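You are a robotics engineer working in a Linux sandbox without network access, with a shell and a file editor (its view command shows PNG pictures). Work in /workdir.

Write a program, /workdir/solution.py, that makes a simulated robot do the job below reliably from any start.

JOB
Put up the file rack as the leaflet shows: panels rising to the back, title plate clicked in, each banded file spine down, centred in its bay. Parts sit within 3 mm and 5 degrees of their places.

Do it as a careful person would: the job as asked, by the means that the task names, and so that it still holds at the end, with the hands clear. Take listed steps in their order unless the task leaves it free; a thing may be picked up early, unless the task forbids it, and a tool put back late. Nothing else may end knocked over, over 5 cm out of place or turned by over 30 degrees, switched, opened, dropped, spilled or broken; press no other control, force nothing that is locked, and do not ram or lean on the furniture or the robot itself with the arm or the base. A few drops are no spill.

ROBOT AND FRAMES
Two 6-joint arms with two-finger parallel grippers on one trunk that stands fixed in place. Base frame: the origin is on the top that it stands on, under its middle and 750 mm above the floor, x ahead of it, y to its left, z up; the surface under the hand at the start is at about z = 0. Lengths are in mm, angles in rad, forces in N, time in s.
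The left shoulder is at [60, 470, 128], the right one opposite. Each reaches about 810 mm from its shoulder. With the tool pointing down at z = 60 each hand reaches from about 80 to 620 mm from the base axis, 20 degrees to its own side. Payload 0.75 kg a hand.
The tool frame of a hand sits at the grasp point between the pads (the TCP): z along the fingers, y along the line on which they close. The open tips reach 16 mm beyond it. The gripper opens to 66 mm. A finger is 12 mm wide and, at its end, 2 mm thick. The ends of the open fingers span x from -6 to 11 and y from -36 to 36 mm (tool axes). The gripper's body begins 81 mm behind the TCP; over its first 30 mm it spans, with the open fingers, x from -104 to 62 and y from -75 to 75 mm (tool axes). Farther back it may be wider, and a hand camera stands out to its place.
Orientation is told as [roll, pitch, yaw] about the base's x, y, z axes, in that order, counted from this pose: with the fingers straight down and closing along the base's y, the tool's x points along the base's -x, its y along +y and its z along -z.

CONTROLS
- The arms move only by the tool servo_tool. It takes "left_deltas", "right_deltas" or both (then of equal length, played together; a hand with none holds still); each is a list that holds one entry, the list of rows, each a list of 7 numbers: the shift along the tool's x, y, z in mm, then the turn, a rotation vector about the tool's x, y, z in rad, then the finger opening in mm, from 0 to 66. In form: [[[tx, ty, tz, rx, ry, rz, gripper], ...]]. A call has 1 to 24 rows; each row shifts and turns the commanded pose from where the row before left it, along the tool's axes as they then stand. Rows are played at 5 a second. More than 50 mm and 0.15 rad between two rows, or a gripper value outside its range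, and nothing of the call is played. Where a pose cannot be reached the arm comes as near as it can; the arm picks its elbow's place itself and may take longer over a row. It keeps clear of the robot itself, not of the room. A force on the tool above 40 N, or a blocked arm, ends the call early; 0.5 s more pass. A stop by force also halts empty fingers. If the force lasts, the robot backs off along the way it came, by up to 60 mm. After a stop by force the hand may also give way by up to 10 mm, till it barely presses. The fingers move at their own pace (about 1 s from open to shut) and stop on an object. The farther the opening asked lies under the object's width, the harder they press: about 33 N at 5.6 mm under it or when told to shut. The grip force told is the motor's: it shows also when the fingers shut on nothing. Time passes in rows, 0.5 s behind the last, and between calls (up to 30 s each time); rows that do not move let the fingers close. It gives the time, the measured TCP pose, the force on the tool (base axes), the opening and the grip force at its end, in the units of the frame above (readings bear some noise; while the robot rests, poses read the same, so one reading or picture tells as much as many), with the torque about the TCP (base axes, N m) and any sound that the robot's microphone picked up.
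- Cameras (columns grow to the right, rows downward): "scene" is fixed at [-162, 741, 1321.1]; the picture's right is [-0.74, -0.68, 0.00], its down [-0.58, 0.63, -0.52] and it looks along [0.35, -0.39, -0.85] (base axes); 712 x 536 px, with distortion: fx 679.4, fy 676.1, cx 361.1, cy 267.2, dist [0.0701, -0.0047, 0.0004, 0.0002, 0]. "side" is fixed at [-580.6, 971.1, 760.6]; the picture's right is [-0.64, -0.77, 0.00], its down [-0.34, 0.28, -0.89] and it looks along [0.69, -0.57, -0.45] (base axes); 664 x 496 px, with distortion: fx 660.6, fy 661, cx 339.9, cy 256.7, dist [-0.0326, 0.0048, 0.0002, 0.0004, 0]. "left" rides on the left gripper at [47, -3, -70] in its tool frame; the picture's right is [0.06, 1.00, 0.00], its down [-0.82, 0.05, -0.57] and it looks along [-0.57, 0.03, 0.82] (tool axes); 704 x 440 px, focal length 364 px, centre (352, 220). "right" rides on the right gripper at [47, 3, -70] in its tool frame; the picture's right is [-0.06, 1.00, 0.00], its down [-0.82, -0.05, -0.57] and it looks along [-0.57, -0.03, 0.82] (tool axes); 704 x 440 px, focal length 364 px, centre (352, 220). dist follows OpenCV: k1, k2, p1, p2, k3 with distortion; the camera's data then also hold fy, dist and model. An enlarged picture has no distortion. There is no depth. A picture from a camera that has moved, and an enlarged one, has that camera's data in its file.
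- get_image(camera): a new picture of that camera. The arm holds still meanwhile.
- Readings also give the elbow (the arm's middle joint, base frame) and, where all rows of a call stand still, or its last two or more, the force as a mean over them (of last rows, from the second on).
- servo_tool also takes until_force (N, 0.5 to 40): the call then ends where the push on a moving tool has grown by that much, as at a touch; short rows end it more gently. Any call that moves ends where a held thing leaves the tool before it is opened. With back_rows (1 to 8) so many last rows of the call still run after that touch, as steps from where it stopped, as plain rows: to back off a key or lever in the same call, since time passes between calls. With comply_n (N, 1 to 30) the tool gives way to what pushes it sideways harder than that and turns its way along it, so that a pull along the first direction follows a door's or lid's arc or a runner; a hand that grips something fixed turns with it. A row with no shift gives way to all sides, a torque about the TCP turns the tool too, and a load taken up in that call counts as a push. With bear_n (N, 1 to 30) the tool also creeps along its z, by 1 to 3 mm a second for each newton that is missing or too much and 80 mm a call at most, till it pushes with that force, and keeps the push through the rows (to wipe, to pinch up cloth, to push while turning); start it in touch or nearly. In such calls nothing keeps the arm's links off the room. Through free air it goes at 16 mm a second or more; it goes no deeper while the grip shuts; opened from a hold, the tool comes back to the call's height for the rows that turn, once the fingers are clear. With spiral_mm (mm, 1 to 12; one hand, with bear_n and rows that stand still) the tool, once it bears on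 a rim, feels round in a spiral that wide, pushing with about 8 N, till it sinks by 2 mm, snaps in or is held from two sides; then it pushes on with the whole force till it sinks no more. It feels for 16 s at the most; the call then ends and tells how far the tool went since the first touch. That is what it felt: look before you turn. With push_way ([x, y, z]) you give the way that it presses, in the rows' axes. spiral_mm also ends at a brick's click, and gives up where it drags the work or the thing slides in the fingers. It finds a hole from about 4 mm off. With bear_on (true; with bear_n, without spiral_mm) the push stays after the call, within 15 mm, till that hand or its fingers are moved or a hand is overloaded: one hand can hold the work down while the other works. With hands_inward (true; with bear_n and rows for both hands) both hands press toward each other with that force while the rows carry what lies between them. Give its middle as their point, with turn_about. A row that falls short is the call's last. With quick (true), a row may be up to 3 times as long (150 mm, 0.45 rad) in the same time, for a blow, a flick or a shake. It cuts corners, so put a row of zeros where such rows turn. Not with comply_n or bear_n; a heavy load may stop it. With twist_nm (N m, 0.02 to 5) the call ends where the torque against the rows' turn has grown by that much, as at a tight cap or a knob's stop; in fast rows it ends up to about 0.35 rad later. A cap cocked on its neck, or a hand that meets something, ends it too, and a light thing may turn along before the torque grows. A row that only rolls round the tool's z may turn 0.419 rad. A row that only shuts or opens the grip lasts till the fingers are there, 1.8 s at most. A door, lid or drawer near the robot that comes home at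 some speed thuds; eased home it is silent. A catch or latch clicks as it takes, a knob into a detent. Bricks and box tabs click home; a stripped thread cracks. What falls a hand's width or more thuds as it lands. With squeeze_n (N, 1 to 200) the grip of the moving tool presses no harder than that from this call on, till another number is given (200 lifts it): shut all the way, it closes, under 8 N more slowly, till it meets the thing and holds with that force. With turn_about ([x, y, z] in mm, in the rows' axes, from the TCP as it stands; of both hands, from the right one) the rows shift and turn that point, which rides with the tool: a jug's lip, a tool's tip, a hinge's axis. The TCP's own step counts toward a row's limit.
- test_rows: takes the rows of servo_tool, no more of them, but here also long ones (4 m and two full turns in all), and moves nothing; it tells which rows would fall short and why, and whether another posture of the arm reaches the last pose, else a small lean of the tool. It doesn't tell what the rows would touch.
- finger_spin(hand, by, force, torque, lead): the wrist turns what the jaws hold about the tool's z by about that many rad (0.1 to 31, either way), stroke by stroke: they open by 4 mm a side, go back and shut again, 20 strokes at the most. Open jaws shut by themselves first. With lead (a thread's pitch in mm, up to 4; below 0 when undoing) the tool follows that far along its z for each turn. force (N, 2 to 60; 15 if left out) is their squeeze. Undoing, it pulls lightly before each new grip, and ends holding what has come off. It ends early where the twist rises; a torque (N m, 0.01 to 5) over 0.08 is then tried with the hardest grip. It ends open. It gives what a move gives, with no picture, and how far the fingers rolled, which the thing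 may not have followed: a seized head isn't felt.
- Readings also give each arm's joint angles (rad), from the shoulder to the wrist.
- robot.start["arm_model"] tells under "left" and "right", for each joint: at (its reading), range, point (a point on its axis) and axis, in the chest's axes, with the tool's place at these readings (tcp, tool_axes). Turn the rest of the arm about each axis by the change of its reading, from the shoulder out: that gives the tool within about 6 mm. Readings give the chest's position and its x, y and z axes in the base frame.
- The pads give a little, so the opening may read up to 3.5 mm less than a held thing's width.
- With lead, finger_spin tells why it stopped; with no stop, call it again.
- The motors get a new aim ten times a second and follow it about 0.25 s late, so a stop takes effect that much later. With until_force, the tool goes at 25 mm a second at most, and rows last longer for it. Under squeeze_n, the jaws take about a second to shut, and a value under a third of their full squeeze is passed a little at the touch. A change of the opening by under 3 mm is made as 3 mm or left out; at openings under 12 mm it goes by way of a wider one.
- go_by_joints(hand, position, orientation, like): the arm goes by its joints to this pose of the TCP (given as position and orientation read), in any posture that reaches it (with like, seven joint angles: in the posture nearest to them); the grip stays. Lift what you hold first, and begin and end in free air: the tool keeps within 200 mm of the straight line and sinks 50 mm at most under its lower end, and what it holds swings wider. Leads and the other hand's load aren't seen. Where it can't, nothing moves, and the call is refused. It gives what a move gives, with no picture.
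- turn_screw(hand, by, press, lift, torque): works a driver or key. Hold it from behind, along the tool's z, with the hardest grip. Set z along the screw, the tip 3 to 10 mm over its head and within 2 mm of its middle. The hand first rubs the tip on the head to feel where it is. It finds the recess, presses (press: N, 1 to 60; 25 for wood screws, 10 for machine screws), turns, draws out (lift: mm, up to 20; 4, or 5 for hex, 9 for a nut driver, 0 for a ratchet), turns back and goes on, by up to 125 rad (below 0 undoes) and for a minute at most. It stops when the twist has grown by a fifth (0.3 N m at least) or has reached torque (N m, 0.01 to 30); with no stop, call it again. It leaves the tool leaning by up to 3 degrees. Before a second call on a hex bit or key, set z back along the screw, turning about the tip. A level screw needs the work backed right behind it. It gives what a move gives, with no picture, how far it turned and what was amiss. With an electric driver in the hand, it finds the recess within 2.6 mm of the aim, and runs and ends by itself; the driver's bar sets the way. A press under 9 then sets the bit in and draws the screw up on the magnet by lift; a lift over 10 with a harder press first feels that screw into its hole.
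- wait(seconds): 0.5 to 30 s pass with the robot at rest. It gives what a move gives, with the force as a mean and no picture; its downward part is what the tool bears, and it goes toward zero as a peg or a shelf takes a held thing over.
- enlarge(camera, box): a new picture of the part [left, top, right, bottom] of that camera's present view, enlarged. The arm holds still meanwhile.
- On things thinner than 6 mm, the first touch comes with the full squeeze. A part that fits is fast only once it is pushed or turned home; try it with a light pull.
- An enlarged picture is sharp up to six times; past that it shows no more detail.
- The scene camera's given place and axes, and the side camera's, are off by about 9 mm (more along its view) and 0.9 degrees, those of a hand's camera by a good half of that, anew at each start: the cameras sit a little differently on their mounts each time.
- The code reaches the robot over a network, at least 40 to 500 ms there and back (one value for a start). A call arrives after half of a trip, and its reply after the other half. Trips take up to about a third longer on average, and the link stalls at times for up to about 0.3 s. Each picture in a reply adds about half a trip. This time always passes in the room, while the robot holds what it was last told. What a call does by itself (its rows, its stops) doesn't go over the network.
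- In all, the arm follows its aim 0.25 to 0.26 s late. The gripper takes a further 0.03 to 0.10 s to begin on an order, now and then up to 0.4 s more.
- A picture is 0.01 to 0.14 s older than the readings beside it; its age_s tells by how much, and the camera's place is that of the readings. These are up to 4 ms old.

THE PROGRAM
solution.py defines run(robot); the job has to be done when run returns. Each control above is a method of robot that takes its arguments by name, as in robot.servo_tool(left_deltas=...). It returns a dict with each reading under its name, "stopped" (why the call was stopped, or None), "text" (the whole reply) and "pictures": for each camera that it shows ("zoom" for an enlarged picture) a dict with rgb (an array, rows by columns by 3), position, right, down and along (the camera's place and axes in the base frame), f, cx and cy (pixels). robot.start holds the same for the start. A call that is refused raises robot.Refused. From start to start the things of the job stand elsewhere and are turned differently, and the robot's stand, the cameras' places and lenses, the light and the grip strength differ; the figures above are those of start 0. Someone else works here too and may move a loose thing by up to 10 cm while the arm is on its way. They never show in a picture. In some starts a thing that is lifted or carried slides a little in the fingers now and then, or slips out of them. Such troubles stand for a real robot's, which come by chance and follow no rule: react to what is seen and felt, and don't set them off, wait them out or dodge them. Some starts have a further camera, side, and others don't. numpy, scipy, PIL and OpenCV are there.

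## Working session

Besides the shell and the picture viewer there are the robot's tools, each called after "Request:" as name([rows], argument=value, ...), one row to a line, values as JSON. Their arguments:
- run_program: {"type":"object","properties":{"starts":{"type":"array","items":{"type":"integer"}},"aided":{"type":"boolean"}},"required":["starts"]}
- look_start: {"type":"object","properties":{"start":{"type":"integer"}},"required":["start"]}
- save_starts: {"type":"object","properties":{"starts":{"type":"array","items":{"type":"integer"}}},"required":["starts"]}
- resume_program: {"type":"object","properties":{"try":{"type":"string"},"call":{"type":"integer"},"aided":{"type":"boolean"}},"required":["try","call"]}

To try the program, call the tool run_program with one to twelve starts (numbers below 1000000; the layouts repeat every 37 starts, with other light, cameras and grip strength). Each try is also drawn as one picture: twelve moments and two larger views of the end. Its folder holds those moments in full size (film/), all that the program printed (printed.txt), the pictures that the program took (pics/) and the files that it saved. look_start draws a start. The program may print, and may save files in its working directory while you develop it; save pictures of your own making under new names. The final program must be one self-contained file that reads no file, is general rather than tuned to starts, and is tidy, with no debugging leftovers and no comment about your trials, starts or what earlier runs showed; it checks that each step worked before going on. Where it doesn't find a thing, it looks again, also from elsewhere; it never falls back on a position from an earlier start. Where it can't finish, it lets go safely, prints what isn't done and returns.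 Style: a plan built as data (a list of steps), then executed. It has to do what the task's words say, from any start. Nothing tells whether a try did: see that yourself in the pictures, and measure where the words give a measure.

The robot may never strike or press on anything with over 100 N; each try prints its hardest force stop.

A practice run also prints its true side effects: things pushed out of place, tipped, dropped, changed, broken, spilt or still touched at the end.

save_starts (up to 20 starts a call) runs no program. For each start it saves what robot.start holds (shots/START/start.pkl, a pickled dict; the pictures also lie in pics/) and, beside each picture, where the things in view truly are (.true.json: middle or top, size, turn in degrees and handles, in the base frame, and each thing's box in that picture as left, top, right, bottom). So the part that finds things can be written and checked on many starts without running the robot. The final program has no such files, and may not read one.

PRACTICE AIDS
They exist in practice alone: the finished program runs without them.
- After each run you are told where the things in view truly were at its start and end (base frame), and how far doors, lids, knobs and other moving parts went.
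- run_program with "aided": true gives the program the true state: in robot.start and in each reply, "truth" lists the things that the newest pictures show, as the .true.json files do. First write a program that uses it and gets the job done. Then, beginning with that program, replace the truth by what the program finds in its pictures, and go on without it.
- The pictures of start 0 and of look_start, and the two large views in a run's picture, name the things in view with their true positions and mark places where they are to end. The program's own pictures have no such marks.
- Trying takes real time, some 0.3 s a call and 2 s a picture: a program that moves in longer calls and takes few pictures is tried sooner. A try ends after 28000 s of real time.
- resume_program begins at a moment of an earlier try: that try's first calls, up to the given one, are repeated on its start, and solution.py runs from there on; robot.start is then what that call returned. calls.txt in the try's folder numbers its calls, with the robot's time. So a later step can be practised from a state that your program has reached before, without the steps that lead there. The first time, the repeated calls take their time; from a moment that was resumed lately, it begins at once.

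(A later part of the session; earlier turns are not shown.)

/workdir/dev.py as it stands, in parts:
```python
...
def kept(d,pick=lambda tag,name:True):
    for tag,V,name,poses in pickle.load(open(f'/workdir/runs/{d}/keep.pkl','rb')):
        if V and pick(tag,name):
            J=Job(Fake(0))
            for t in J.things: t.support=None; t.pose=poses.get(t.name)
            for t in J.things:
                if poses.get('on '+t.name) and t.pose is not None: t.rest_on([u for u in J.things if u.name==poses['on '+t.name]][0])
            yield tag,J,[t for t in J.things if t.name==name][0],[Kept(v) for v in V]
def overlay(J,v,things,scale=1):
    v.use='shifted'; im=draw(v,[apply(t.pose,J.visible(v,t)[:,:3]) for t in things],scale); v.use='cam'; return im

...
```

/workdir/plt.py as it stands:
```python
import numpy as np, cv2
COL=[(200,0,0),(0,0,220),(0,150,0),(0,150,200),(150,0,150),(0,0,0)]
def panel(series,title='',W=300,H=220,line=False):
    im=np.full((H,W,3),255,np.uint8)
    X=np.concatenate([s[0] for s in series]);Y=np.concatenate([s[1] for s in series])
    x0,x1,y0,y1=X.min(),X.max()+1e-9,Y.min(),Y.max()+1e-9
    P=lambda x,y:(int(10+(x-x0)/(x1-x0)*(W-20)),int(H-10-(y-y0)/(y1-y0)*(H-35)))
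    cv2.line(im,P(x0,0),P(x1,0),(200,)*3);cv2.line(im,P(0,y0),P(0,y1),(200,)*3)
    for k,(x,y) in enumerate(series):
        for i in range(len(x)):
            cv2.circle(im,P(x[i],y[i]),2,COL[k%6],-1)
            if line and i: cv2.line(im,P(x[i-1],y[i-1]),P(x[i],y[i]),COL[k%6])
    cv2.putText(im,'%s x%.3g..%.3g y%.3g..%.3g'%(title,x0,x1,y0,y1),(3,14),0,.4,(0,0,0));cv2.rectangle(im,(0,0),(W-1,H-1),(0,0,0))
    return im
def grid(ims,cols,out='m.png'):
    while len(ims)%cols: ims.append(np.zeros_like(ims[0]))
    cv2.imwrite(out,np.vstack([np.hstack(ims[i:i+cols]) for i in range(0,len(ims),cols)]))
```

```bash
cd /workdir; for s in 63 38; do echo "--- $s"; grep -E 'title|room' runs/025_start$s/dev.txt | head -14 | cut -c1-140; sed -n '/== put in the yellow file 0/,$p' runs/025_start$s/dev.txt | cut -c1-140 | head -16; done; echo --- 55; sed -n '/== put in the 150 mm panel 0/,$p' runs/025_start55/dev.txt | cut -c1-140 | head -16; echo --- 48; sed -n '/== put in the yellow file 0/,$p' runs/025_start48/dev.txt | cut -c1-130
```

```text
--- 63
== find the title plate 0 45 87.6 14
  found title  sh 0.00/0.66 err [ 0.4  0.9 -8.5] t0
Could not find the title plate: the title plate is not to be seen in the holder.
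== find the title plate 1 51 100.8 16
  found title  sh 0.00/0.95 err [0.5 0.2 1.1] t0
== make room for the files 0 55 110.1 19
  room base sh 0.88/0.88 err [-1.8 -2.4]
    room [ 0.   27.34] [ 0.33 -0.67 -0.22]
    room 33.1 [-3.13 26.6  -0.85]
== make room for the files 0 100 193.6 21
== put in the title plate 0 216 394.9 30
  hover [0.9] title  sh 0.00/0.90 err [-0.8  1.5  0.9] t0
  watch title  sh 0.98/0.99 err [ 0.4  1.1 -0.4] t2 fault [ 3.53  1.7  39.59] [ 0.48 -2.3  -0.08]
  watch title  sh 0.99/0.99 err [ 0.7  1.1 -0.4] t4 fault [ 1.76  1.   29.57] [-0.24 -3.84  0.42]
== put in the yellow file 0 278 460.2 43
  hover [1.  1.  0.9 1. ] yellow sh 0.00/1.00 err [-2.9  3.4  0.2] t0
  post base sh 0.92/0.92 err [-1.3 -2.9]
  watch yellow sh 0.92/0.60 err [-1.8  0.3  3.9] t1 fault [19.63  0.91 43.39] [-0.14 -0.65 -0.45]
Could not put in the yellow file: the yellow file or the base is not where it should be.
== put in the yellow file 1 299 560.1 44
  post base sh 0.91/0.91 err [-1.4 -2.7]
  watch yellow sh 0.91/0.00 err [-2.5  2.7  0.5] t1 fault [20.07  0.62 80.95] [-0.35 -0.36 -0.37]
Could not put in the yellow file: the yellow file or the base is not where it should be.
== put in the yellow file 2 306 565.9 45
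  post base sh 0.94/0.94 err [-1.3 -2.7]
  watch yellow sh 0.93/0.00 err [-1.6  2.   1. ] t1 fault [19.48 -0.31 81.46] [-0.36 -0.27 -0.38]
Could not put in the yellow file: the yellow file or the base is not where it should be.
== put in the yellow file 3 313 571.9 45
  post base sh 0.92/0.92 err [-1.4 -2.7]
  watch yellow sh 0.93/0.00 err [-1.9  1.9  1.8] t1 fault [19.27 -0.03 81.25] [-0.35 -0.27 -0.44]
--- 38
== find the title plate 0 48 97.5 15
  found title  sh 0.00/0.97 err [2.1 0.6 1. ] t0
== make room for the files 0 52 111.0 18
  room base sh 0.89/0.89 err [-3.  -2.7]
    room [ 0. 42.] [ 0.76 -0.36 -0.57]
    room 33.0 [-1.01 43.44 -2.02]
== make room for the files 0 98 201.3 21
== put in the title plate 0 209 405.7 31
  hover [1.] title  sh 0.00/1.00 err [1.6 0.7 0.7] t0
  watch title  sh 0.92/1.00 err [ 0.9  0.8 -1.4] t5 fault [ 1.94  1.21 41.56] [ 0.07 -4.68 -0.13]
  watch title  sh 0.94/1.00 err [-0.2  0.1 -0. ] t0 lean 00000 fault [-0.29  0.1  -0.01] [-0.18  0.14 -0.02]
== click the title plate in 0 234 449.4 34
== put in the yellow file 0 263 476.6 47
  hover [1.   1.   0.97] yellow sh 0.00/1.00 err [-1.8 -0.2  1. ] t0
  post base sh 0.92/0.92 err [-3.1 -1.5]
  watch yellow sh 0.89/0.00 err [-0.2 -1.3  4.8] t1 fault [20.84 -0.81 42.25] [-0.52 -0.04  0.24]
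Could not put in the yellow file: the yellow file or the base is not where it should be.
== put in the yellow file 1 289 580.4 50
  post base sh 1.00/1.00 err [-3.5 -1.9]
  watch yellow sh 0.96/0.00 err [-0.  -1.3  4.7] t1 fault [20.75 -0.97 83.17] [-0.9   0.11  0.06]
Could not put in the yellow file: the yellow file or the base is not where it should be.
== put in the yellow file 2 297 589.0 50
  post base sh 0.89/0.89 err [-3.4 -1.7]
  watch yellow sh 0.96/0.00 err [-1.7 -0.6  4.4] t1 fault [ 19.12   0.6  123.92] [-1.06  0.34 -0.03]
Could not put in the yellow file: the yellow file or the base is not where it should be.
== put in the yellow file 3 305 598.2 50
  post base sh 0.99/0.99 err [-3.3 -1.6]
  watch yellow sh 0.89/0.00 err [-0.3 -0.3  4.5] t0 fault [19.78  0.28 38.96] [-0.27 -0.15  0.17]
--- 55
== put in the 150 mm panel 0 97 194.0 19
  hover [1.] 150 mm sh 0.00/1.00 err [-4.8  0.2 -0.1] t0
  post base sh 0.94/0.94 err [2.6 4.4]
  watch 150 mm sh 0.88/0.95 err [ 0.2 -0.7  0.9] t4 fault [-2.25 -0.83 52.93] [ 0.02 -3.72 -0.11]
    enter [ 3.85 -0.38 22.98] [ 3.72  0.39 15.79] [ 3.72  0.39 15.79]
    in [2.81 1.68 0.43]
  watch 150 mm sh 0.92/0.64 err [ 4.   1.4 -0. ] t0 lean 00 fault [-0.26  4.04 -0.03] [-3.39 -0.7   0.23]
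Could not put in the 150 mm panel: the 150 mm panel or the base is not where it should be.
== put in the 150 mm panel 1 124 246.0 21
  post base sh 0.87/0.87 err [3.  4.9]
  watch 150 mm sh 0.94/0.98 err [ 0.4 -0.5  1.5] t0 fault [1.36 0.37 1.51] [0.34 0.13 0.24]
  watch 150 mm sh 0.89/0.75 err [3.1 1.1 2.4] t0 lean 00 fault [-0.    3.08  2.38] [-2.47 -0.57  0.24]
Could not put in the 150 mm panel: the 150 mm panel or the base is not where it should be.
== put in the 150 mm panel 2 132 255.4 22
  post base sh 0.88/0.88 err [2.8 4.8]
  watch 150 mm sh 0.94/0.99 err [ 0.1 -0.6  1.8] t0 fault [1.45 0.15 1.77] [0.45 0.15 0.2 ]
--- 48
== put in the yellow file 0 293 525.1 55
  hover [1.] yellow sh 0.00/1.00 err [ 2.9 -0.8  0.2] t0
  post base sh 0.99/0.99 err [-1.7 -0.5]
  watch yellow sh 0.94/1.00 err [-0.2  0.3 -1.4] t0 fault [19.22  1.45 40.13] [ 0.04  0.64 -0.11]
    down [-0.55 -0.4  -0.45] [-0.24  0.11  0.09]
  watch yellow sh 0.99/0.85 err [-0.8  0.4 -1.5] t1 lean 00000 fault [-0.52 -0.24 -0.01] [-0.88 -0.01 -0.3 ]
    down [-0.44 -0.39 -0.7 ] [-0.46  0.42 -0.01]
  watch yellow sh 0.97/0.98 err [-0.2  0.  -0.5] t0 lean 00000 fault [-0.92  0.17 -0.01] [-0.26  0.    0.43]
  watch yellow sh 0.98/0.96 err [-0.  -0.1 -0.5] t0 lean 00000 fault [-1.06  0.99 -0.  ] [-0.28 -0.    0.48]
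== fetch the purple file 0 331 652.5 58
  hover [0.83 0.81] purple sh 0.00/0.83 err [-1.1  0.4 -0.1] t0
    stand [ 1.8  -1.29 -1.17] [-0.18 -0.36 -0.21]
== put in the purple file 0 353 658.0 62
  hover [0.92] purple sh 0.00/0.92 err [ 1.5 -0.   0.2] t0
  post base sh 0.99/0.99 err [-1.2 -0.8]
  watch purple sh 0.98/0.97 err [-0.5 -0.1  0.5] t0 fault [17.42  1.75 45.03] [-0.26  0.13 -0.16]
    down [-1.83  0.06  1.12] [-0.22  0.68 -0.2 ]
  watch purple sh 0.98/0.93 err [-0.2  0.1 -0.5] t0 lean 00000 fault [-0.36  0.21  0.01] [-0.42 -0.   -0.29]
  watch purple sh 0.98/0.95 err [-0.9  0.3 -0.5] t0 lean 00000 fault [-0.12 -0.14  0.  ] [-0.36 -0.   -0.28]
== fetch the orange file 0 383 762.7 65
  hover [0.81 0.64] orange sh 0.00/0.81 err [ 3.   0.7 -0.4] t0
    stand [ 2.88  1.62 -1.5 ] [ 0.32 -0.55 -0.29]
== put in the orange file 0 407 768.7 71
  hover [1.] orange sh 0.00/1.00 err [1.6 4.  0.1] t0
  post base sh 0.97/0.97 err [-1.6 -0.9]
  watch orange sh 0.97/0.99 err [0.7 0.2 0.9] t1 fault [13.19  0.49 39.36] [0.24 0.38 0.15]
    down [-3.04  0.05  0.99] [-0.17  0.53  0.18]
  watch orange sh 0.99/0.98 err [ 0.2  0.6 -0.5] t0 lean 00000 fault [-1.42 -0.26  0.02] [-0.09 -0.    0.13]
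    down [-0.9   0.45 -0.03] [0.02 0.4  0.03]
  watch orange sh 0.98/0.97 err [ 0.2 -0.1 -0.5] t0 lean 00000 fault [-0.14  0.8   0.02] [-0.09 -0.   -0.13]
  watch orange sh 1.00/0.97 err [ 0.5 -0.1 -0.5] t0 lean 00000 fault [-0.07  0.52  0.02] [ 0.06 -0.   -0.18]
== fetch the blue file 0 445 883.7 74
  hover [0.83] blue f sh 0.00/0.83 err [-2.2  0.7 -1.4] t0
    stand [ 3.52 -1.61 -0.81] [-0.32 -0.62 -0.22]
== put in the blue file 0 468 889.7 79
  hover [0.96] blue f sh 0.00/0.96 err [ 1.3 -1.  -1.7] t0
  post base sh 0.98/0.98 err [-1.6 -1. ]
  watch blue f sh 0.97/0.97 err [0.8 0.6 1.3] t1 fault [21.1  -0.47 41.82] [ 0.59  0.32 -0.34]
    down [-1.84 -0.25  0.71] [0.03 0.62 0.33]
  watch blue f sh 0.99/1.00 err [ 0.4  0.  -0.5] t0 lean 00000 fault [-0.47 -0.42  0.01] [-0.19 -0.    0.24]
  watch blue f sh 0.98/0.99 err [ 0.1  0.2 -0.5] t0 lean 00000 fault [-0.35 -1.1   0.02] [ 0.16 -0.    0.22]
== clear the hands 0 499 995.1 82
The rack is put up.
```

```bash
cd /workdir && cat > t1.py <<'E'
from dev import *
ims=[]
for run,tg,nm,ks in (('025_start63','watch','yellow',(0,)),('025_start38','watch','yellow',(0,)),('025_start55','watch','150',(1,))):
  L=[x for x in kept(run,lambda tag,name: tag==tg and nm in name)]
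  for k in ks:
    tag,J,part,V=L[k]
    ims+=[overlay(J,v,[part,J.base]+J.panels,1) for v in V]
grid(ims,2)
E
python3 t1.py
```

```text
(no output)
```

View /workdir/m.png

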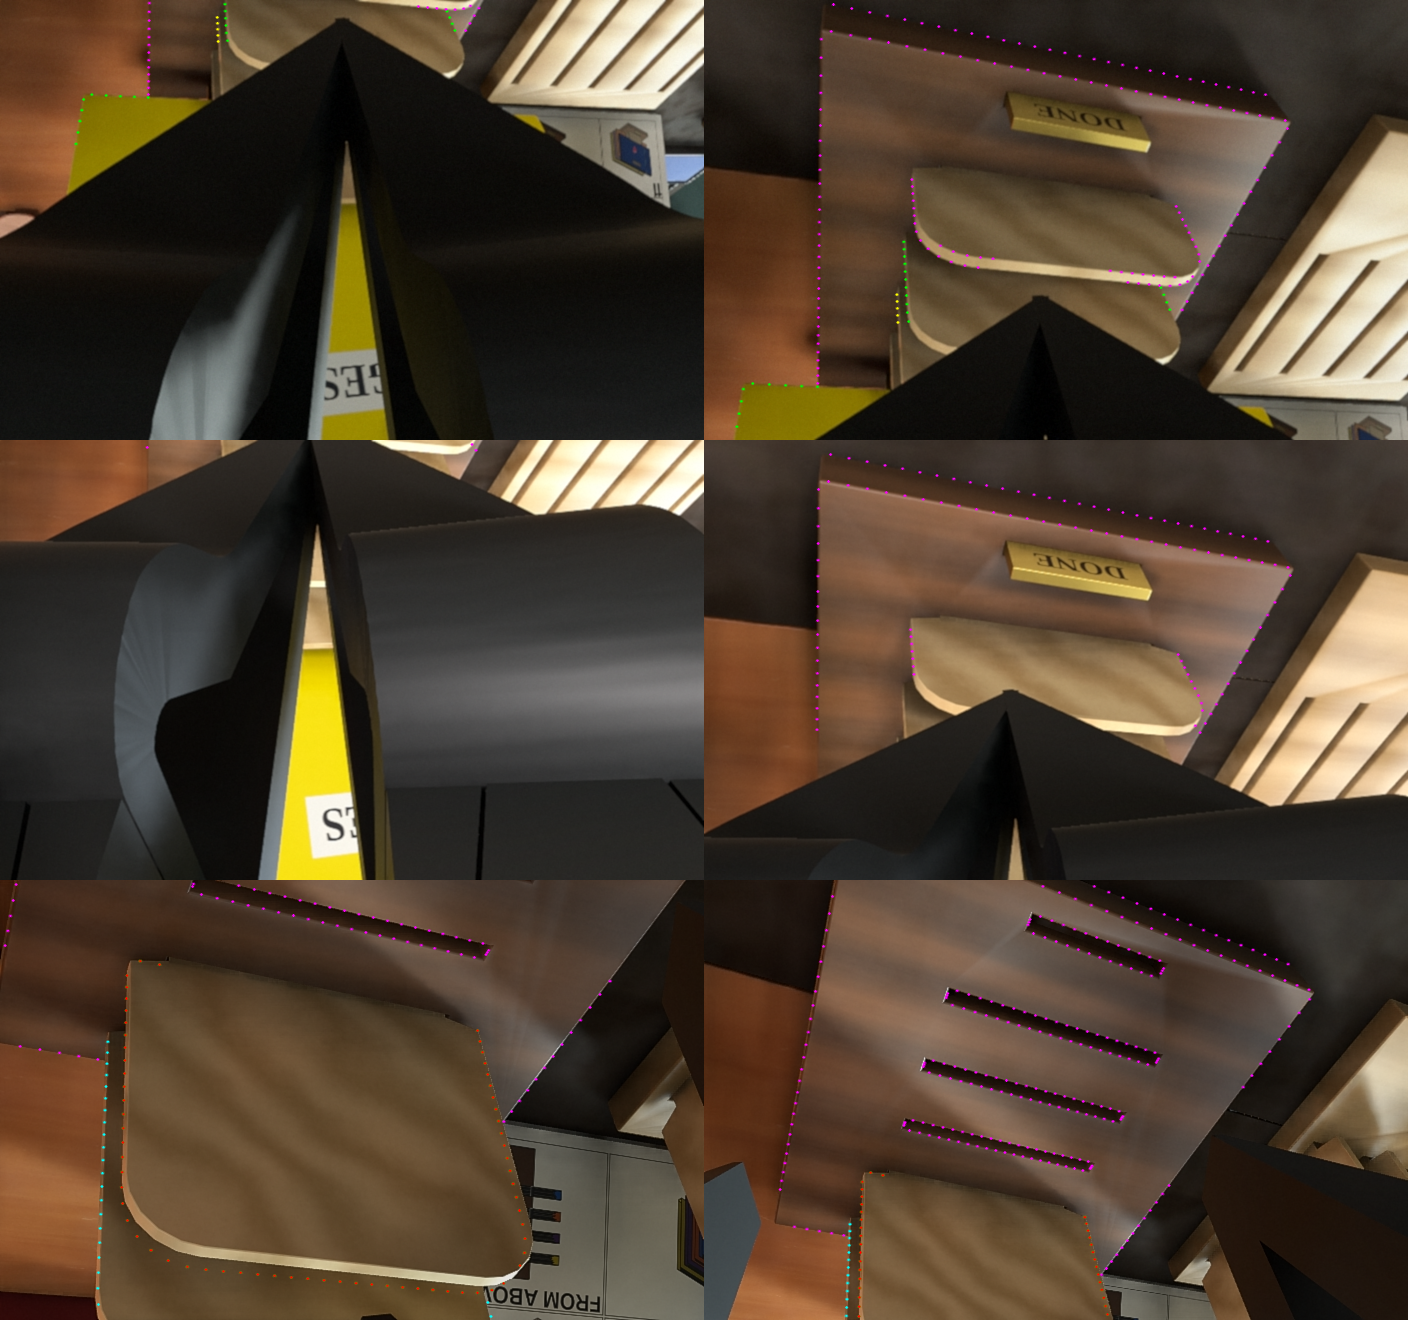

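```bash
cd /workdir && wc -l src/*.py && cat src/a_geom.py src/a_solid.py src/b_arm.py
```

```text
   97 src/a_geom.py
   89 src/a_solid.py
  211 src/b_arm.py
  175 src/c_view.py
  129 src/d_things.py
   72 src/e_calib.py
  167 src/f_desk.py
  166 src/g_survey.py
  482 src/h_job.py
   51 src/x_dev.py
 1639 total
import re
from contextlib import suppress
from copy import copy
from functools import lru_cache, partial
from itertools import islice, permutations, product
from math import dist

import cv2
import numpy as np
from numpy.linalg import norm
from scipy.ndimage import gaussian_filter1d
from scipy.optimize import least_squares, minimize
from scipy.spatial import ConvexHull
from scipy.spatial.distance import cdist
from scipy.spatial.transform import Rotation

DEG = np.pi / 180


# ---------------------------------------------------------------- rigid poses

def shift(x=0.0, y=0.0, z=0.0):
    T = np.eye(4)
    T[:3, 3] = x, y, z
    return T


def turn(axis, angle):
    """A turn about the axis "x", "y" or "z"."""
    i, j = {"x": (1, 2), "y": (2, 0), "z": (0, 1)}[axis]
    T = np.eye(4)
    T[i, i] = T[j, j] = np.cos(angle)
    T[j, i] = np.sin(angle)
    T[i, j] = -T[j, i]
    return T


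def to_pose(v):
    """The pose for a shift v[:3] and a rotation vector v[3:]."""
    T = shift(*v[:3])
    T[:3, :3] = cv2.Rodrigues(np.array(v[3:6], float))[0]
    return T


def to_vector(T):
    return np.r_[T[:3, 3], Rotation.from_matrix(T[:3, :3]).as_rotvec()]


def inv(T):
    U = np.eye(4)
    U[:3, :3] = T[:3, :3].T
    U[:3, 3] = -T[:3, :3].T @ T[:3, 3]
    return U


def apply(T, points):
    return np.asarray(points, float) @ T[:3, :3].T + T[:3, 3]


def blend(A, B, s):
    """The pose at the fraction s of the straight way from A to B."""
    return A @ to_pose(s * to_vector(inv(A) @ B))


def way_length(A, B):
    """The way from one pose to another in mm; a turn counts with a lever of 330 mm."""
    step = to_vector(inv(A) @ B)
    return max(norm(step[:3]), 330 * norm(step[3:]))


def step_counts(poses, step):
    return [int(way_length(A, B) / step) + 1 for A, B in zip(poses, poses[1:])]


def spreads(mm, degrees):
    return np.r_[[mm] * 3, [degrees * DEG] * 3]


def flat_pose(x, y, yaw):
    return shift(x, y) @ turn("z", yaw)


def yaw_of(T):
    return np.arctan2(T[1, 0], T[0, 0])


DOWN = np.diag([-1.0, 1.0, -1.0, 1.0])


def tool_pose(position, yaw=0.0, pitch=0.0):
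    """Fingers down, turned by yaw; a positive pitch makes the camera look more steeply down."""
    return shift(*position) @ turn("z", yaw) @ turn("y", pitch) @ DOWN


class Trouble(Exception):
    """A step did not work."""



# ---------------------------------------------------------------- shapes

class Solid:
    """A convex body that may be in the way of a hand or of a line of sight."""

    def __init__(self, corners):
        corners = np.array(corners, float)
        hull = ConvexHull(corners)
        self.planes = np.unique(hull.equations.round(5), axis=0)
        pairs = {tuple(sorted(pair)) for a, b, c in hull.simplices for pair in ((a, b), (b, c), (a, c))}
        lines = [np.linspace(corners[a], corners[b], min(int(dist(corners[a], corners[b]) / 25) + 2, 16))
                 for a, b in pairs]
        self.points = np.unique(np.vstack(lines).round(3), axis=0)
        self.centre = corners.mean(0)
        self.radius = norm(corners - self.centre, axis=1).max()

    def heights(self, points):
        return points @ self.planes[:, :3].T + self.planes[:, 3]

    def distance(self, points):
        return self.heights(points).max(-1)

    def hides(self, points, eye, grow=-0.3):
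        a, b = self.heights(points) - grow, self.heights(eye) - grow
        cut = a / np.where(abs(a - b) > 1e-9, a - b, 1e-9)
        enter = np.where(a > 0, np.where(b > 0, 2, cut), 0).max(-1)
        leave = np.where(b > 0, np.where(a > 0, -1, cut), 1).min(-1)
        return enter < leave


def corners(xs, ys, zs):
    return list(product(xs, ys, zs))


def box(xs, ys, zs):
    return Solid(corners(xs, ys, zs))


def clearances(movers, others, enough):
    """The least distance between two lists of (pose, solid), for each of the movers' many poses."""
    least = np.full(len(movers[0][0]), float(enough))
    for pose, b in others:
        into = np.linalg.inv(pose)
        for poses, a in movers:
            T = into @ poses
            near = b.distance(T[:, :3, :3] @ a.centre + T[:, :3, 3]) < a.radius + least
            if near.any():
                R, t = T[near, :3, :3], T[near, None, :3, 3]
                least[near] = np.min([least[near], b.distance(a.points @ R.transpose(0, 2, 1) + t).min(1),
                                      a.distance((b.points - t) @ R).min(1)], axis=0)
    return least


@lru_cache(maxsize=None)
def fingers(gap):
    return [Solid(corners((-5, 10), (s * gap / 2, s * (gap / 2 + 4)), (16,))
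                  + corners((-30, 26), (s * gap / 2, s * (gap / 2 + 34)), (-70,))) for s in (-1, 1)]


HAND_BODY = [box((-104, 62), (-38, 38), (-125, -81)), box((-35, 62), (-75, 75), (-125, -81)),
             box((-35, 45), (-38, 38), (-225, -125))]
FOREARM = box((-35, 35), (-35, 35), (-40, 300))
UPPER_ARM = Solid(corners((-95, -25), (-40, 40), (-300,)) + corners((-90, 35), (-40, 40), (35,)))
PEDESTAL = box((-80, 80), (-80, 80), (-128, 45))
MAST = [box((-50, 50), (-50, 50), (0, 50)),
        Solid(corners((-25, 25), (-25, 25), (50,)) + corners((-220, -170), (-25, 25), (700,)))]


def edge(a, b, outward, sign=0, step=6.0):
    """Samples along an edge: point, direction, outward direction, and +1 if outside is brighter."""
    a, b = np.array(a, float), np.array(b, float)
    count = max(1, round(norm(b - a) / step))
    points = a + (b - a) * ((np.arange(count) + 0.5) / count)[:, None]
    return np.c_[points, np.tile(np.r_[(b - a) / norm(b - a), outward, sign], (count, 1))]


def rectangle(x, z, half_x, half_y, sign=0, step=6.0):
    """The edges of a level rectangle."""
    return np.vstack(
        [edge((x + s * half_x, 1 - half_y, z), (x + s * half_x, half_y - 1, z), (s, 0, 0), sign, step)
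         for s in (-1, 1)]
        + [edge((x + 2 - half_x, s * half_y, z), (x + half_x - 2, s * half_y, z), (0, s, 0), sign, min(step, half_x / 3))
           for s in (-1, 1)])


def moved(T, edges):
    return np.c_[apply(T, edges[:, :3]), edges[:, 3:6] @ T[:3, :3].T, edges[:, 6:9] @ T[:3, :3].T, edges[:, 9]]

# ---------------------------------------------------------------- the arms

class Arm:
    """One arm: its kinematics, its reading errors and moves that allow for joint friction.

    Joint angles are counted so that both arms look alike. True angles are the
    read ones plus `offset`; all poses given to or by this class are true ones.
    """

    UPPER, CRANK, FORE, HAND = 300.15, 59.57, 300.05, 199.83
    LOW = np.array([-3.0, -1.78, 0.3, -3.0, 0.12, -3.0])
    HIGH = np.array([3.0, 1.19, 3.05, 3.0, 2.16, 3.0])
    MIRROR = np.array([-1, 1, 1, -1, 1, -1])
    SIGHT = np.array([-np.sin(28 * DEG), 0, np.cos(28 * DEG)])
    # Weights of the terms of `lag_terms` (first sag, then friction), and how far they may be off.
    LAG = np.array([-4, 17, 5.5, 6.5, 1, 9, 2.3, 2.2, 6.6, 8.5, 6.9, 1.7, 3.3, 2.3]) * 1e-3
    LAG_SPREAD = np.array([2, 2, 2, 2, 2, 2, 1, 0.4, 1.5, 1.2, 1, 0.4, 0.7, 0.5]) * 1e-3

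    def __init__(self, robot, side):
        start = robot.start
        self.robot, self.side = robot, side
        self.shoulder = np.round(np.add(start["arm_model"][side]["point"][1], start["chest position"]))
        self.offset = np.zeros(6)
        self.load = self.in_hand = None
        self.clicked = False
        self.read(start)
        self.opening = float(np.clip(self.gap, 0, 66))
        self.mount = self.told_mount = inv(self.pose) @ camera_pose(start["pictures"][side])
        self.lag = self.LAG.copy()
        self.aim = self.command(self.angles, np.zeros(6))
        self.doubt = np.diag(np.r_[spreads(2, 0.3), self.LAG_SPREAD] ** 2)

    def frames(self, q):
        """Poses of the upper arm and the forearm, both at the elbow, and of the tool."""
        upper = shift(*self.shoulder) @ turn("z", q[0]) @ turn("y", q[1]) @ shift(self.CRANK, 0, self.UPPER)
        fore = upper @ turn("y", q[2])
        return upper, fore, (fore @ shift(z=self.FORE) @ turn("z", q[3]) @ turn("y", q[4]) @ turn("z", q[5])
                             @ shift(z=self.HAND))

    def solids(self, path=None):
        """The links and the hand as (pose, solid): as they stand, or with one pose for each step of a path."""
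        upper, fore, tool = (self.frames(self.angles + self.offset) if path is None
                             else np.array([self.frames(q) for q in path]).swapaxes(0, 1))
        gap = round(self.load.thickness if self.load else self.opening)
        return [(upper, UPPER_ARM), (fore, FOREARM)] + [(tool, solid) for solid in HAND_BODY + fingers(gap)]

    def fk(self, q):
        return self.frames(q)[2]

    def ik(self, T):
        """Joint angles for a tool pose. Beyond reach the elbow's angle falls below its limit."""
        w = T[:3, 3] - self.HAND * T[:3, 2] - self.shoulder
        upper, crank = np.hypot(self.UPPER, self.CRANK), np.arctan2(self.CRANK, self.UPPER)
        cosine = (w @ w - upper ** 2 - self.FORE ** 2) / (2 * upper * self.FORE)
        bend = np.arccos(np.clip(cosine, -1, 1))
        q0 = np.arctan2(w[1], w[0])
        q1 = (np.arctan2(np.hypot(w[0], w[1]), w[2]) - crank
              - np.arctan2(self.FORE * np.sin(bend), upper + self.FORE * np.cos(bend)))
        q2 = bend + crank
        R = (turn("z", q0) @ turn("y", q1 + q2))[:3, :3].T @ T[:3, :3]
        return np.array([q0, q1, q2 - max(0.0, cosine - 1), np.arctan2(R[1, 2], R[0, 2]),
                         np.arccos(np.clip(R[2, 2], -1, 1)), np.arctan2(R[2, 1], -R[2, 0])])

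    def slack(self, q):
        """How far true joint angles stay inside their ranges (negative: outside)."""
        return np.minimum(q - self.offset - self.LOW, self.HIGH - q + self.offset)

    def reaches(self, T, margin=0.04):
        return self.slack(self.ik(T)).min() > margin

    def read(self, reply):
        """Take in a reply: the coarse joint readings are refined by the finer tool position."""
        self.reply = reply
        q = np.delete(reply[self.side + "_joint angles"], 2) * (1 if self.side == "right" else self.MIRROR)
        here = self.fk(q)[:3, 3]
        J = np.array([self.fk(q + d)[:3, 3] - here for d in np.eye(6) * 1e-4]).T / 1e-4
        self.angles = q + J.T @ np.linalg.solve(J @ J.T + 1e4 * np.eye(3), reply[self.side + "_position"] - here)
        self.gap = reply[self.side + "_finger_gap"]
        self.force = np.array(reply[self.side + "_force"], float)
        self.clicked |= bool(re.search(r"heard:.*(snap|click)", reply["text"]))
        if self.load:
            self.load.pose = self.pose @ self.in_hand

    @property
    def pose(self):
        return self.fk(self.angles + self.offset)

    def lag_terms(self, q, ways):
        """The terms by which joints come to rest off their command, having moved in these directions."""
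        _, fore, tool = self.frames(q)
        elbow, wrist, tcp = ((point - self.shoulder) @ [np.cos(q[0]), np.sin(q[0]), 0] / 300
                             for point in (fore[:3, 3], tool[:3, 3] - self.HAND * tool[:3, 2], tool[:3, 3]))
        droop = np.cross(tool[:3, 2], [0, 0, -1]) @ (fore @ turn("z", q[3]))[:3, :3]
        terms = np.zeros((6, len(self.LAG)))
        terms[[1, 1, 1, 2, 2, 3, 4], range(7)] = 1, wrist, tcp - wrist, 1, wrist - elbow, droop[2], droop[1]
        terms[[0, 1, 1, 2, 3, 4, 5], range(7, 14)] = -ways[[0, 1, 1, 2, 3, 4, 5]] * [1, 1, wrist, 1, 1, 1, 1]
        return terms

    def command(self, q, ways):
        return self.fk(q - self.lag_terms(q, ways) @ self.lag)

    def blur(self, mm, degrees):
        """Grow less sure of the pose that the controller aims at."""
        self.doubt[:6, :6] += np.diag(spreads(mm, degrees) ** 2)

    def learn(self, ways, trusted):
        """A Kalman filter's update of the controller's aim and the lag's weights, after a free move."""
        q, terms = self.ik(self.aim), self.lag_terms(self.angles, ways)
        J = np.array([self.ik(self.aim @ to_pose(d)) - q for d in np.eye(6) * 1e-5]).T / 1e-5
        noise = J * spreads(0.3, 0.11) ** 2 @ J.T + np.diag(np.where(trusted, 1e-3, 0.02) ** 2)
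        H = np.c_[J, terms]
        gain = self.doubt @ H.T @ np.linalg.inv(H @ self.doubt @ H.T + noise)
        step = gain @ (self.angles - q - terms @ self.lag)
        self.aim, self.lag = self.aim @ to_pose(step[:6]), self.lag + step[6:]
        self.doubt = self.doubt - gain @ H @ self.doubt

    def send(self, aims, **options):
        """Play commanded poses, one a row."""
        rows = [[*map(float, to_vector(inv(a) @ b)), float(self.opening)] for a, b in zip([self.aim, *aims], aims)]
        try:
            self.read(self.robot.servo_tool(**{self.side + "_deltas": [rows]}, **options))
        except self.robot.Refused as refusal:
            raise Trouble(f"a move of the {self.side} arm was refused: {refusal}") from None
        back, carry = inv(aims[-1]) @ self.aim, np.eye(len(self.doubt))
        carry[:3, :3] = carry[3:6, 3:6] = back[:3, :3]
        carry[:3, 3:6] = np.cross(back[:3, 3], back[:3, :3], axis=0)
        self.doubt = carry @ self.doubt @ carry.T
        far = np.sqrt(way_length(self.aim, aims[-1]) / 300)
        self.blur(0.2 + far * (1.0 if self.load else 0.4), 0.04 + far * (0.15 if self.load else 0.05))
        self.aim = aims[-1]
        if self.reply["stopped"] or "out of reach" in self.reply["text"]:
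            self.aim = self.fk(self.angles)
            self.blur(6, 1)
            raise Trouble(f"the {self.side} arm was stopped: {self.reply['stopped'] or 'no way there'}")

    def drive(self, path, free=True, **options):
        """Go through read joint angles, each joint led by as much as it will lag."""
        path = np.vstack([self.angles, path])
        ways = np.clip(np.diff(path, axis=0) / 6e-4, -1, 1)
        aims = [self.aim]
        for aim in map(self.command, [*path, path[-1]], [ways[0], *ways, ways[-1]]):
            last, parts = aims[-1], int(way_length(aims[-1], aim) / 48) + 1
            aims += [blend(last, aim, (k + 1) / parts) for k in range(parts)]
        for k in range(1, len(aims), 24):
            self.send(aims[k:k + 24], **options)
        DRIVES.append((self.side, path, self.angles.copy(), free))  # DEV
        if free:
            self.learn(ways[-1], (ways[-1] * (path[-1] - path[-5:])).max(0) > 0.002)

    def route(self, poses, counts=None, about=np.eye(4)):
        """Closely spaced true joint angles through the poses; the frame `about` moves on straight lines."""
        path, back = [self.ik(poses[0])], inv(about)
        for A, B, count in zip(poses, poses[1:], counts or step_counts(poses, 15)):
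            step = to_vector(inv(A @ about) @ B @ about)
            path += [self.ik(A @ about @ to_pose(step * (k + 1) / count) @ back) for k in range(count)]

    def follow(self, path, pace=40.0, free=True, **options):
        """Move along a route by about `pace` mm a row at most, easing in and out of each call."""
        if self.slack(path[1:]).min() < -0.03:
            raise Trouble(f"the {self.side} arm cannot reach {np.round(self.fk(path[-1])[:3, 3])}")
        poses = [self.fk(q) for q in path]
        marks = np.cumsum([0] + [max(way_length(a, b), 250 * abs(p - q).max(), 1e-3)
                                 for a, b, p, q in zip(poses, poses[1:], path, path[1:])])
        calls = int(marks[-1] / (15 * pace)) + 1
        for call in range(calls):
            for rows in range(1, 21):
                eased = np.cumsum(np.minimum(np.minimum(np.arange(1, rows + 1), np.arange(rows, 0, -1)), 4))
                if eased[-1] * pace / 4 >= marks[-1] / calls:
                    break
            where = (call + eased / eased[-1]) / calls * marks[-1]
            self.drive(np.array([np.interp(where, marks, joint) for joint in path.T]).T - self.offset,
                       free, **options)

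    def miss(self, T):
        """How far the tool is from a pose, in mm; a degree counts as 2 mm."""
        step = to_vector(inv(self.pose) @ T)
        return max(norm(step[:3]), 2 * norm(step[3:]) / DEG)

    def go(self, *poses, pace=40.0, within=None, free=True, **options):
        """Go through the poses, then close in on the last one until it is met within so many mm."""
        self.follow(self.route([self.pose, *poses]), pace, free, **options)
        for _ in range(4):
            if within is None or self.miss(poses[-1]) < within:
                break
            self.follow(self.route([self.pose, poses[-1]]), pace)

    def feel(self, poses):
        """Go through a few poses in touch with something, one a row."""
        self.drive([self.ik(T) - self.offset for T in poses], free=False)

    def grip(self, opening):
        self.opening = opening
        self.send([self.aim] * 2)

    def gaze(self, eye, target, yaw):
        """The tool pose at which the camera, from `eye`, sees the target between the fingers."""
        way = np.subtract(target, eye) / norm(np.subtract(target, eye))
        across = [-np.sin(yaw), np.cos(yaw), 0]
        T = np.eye(4)
        T[:3, :3] = Rotation.align_vectors([way, across], [self.SIGHT, [0, 1, 0]], [np.inf, 1])[0].as_matrix()
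        T[:3, 3] = eye - T[:3, :3] @ self.mount[:3, 3]
        return T

    def take(self, thing, in_hand):
        """Note that the hand now bears a thing, or with None, that it no longer does."""
        change = (thing.weight if thing else 0) - (self.load.weight if self.load else 0)
        self.load, self.in_hand = thing, in_hand
        self.aim = shift(z=-0.7 * change) @ self.aim
        self.blur(0.4 * abs(change), 0.08 * abs(change))
```

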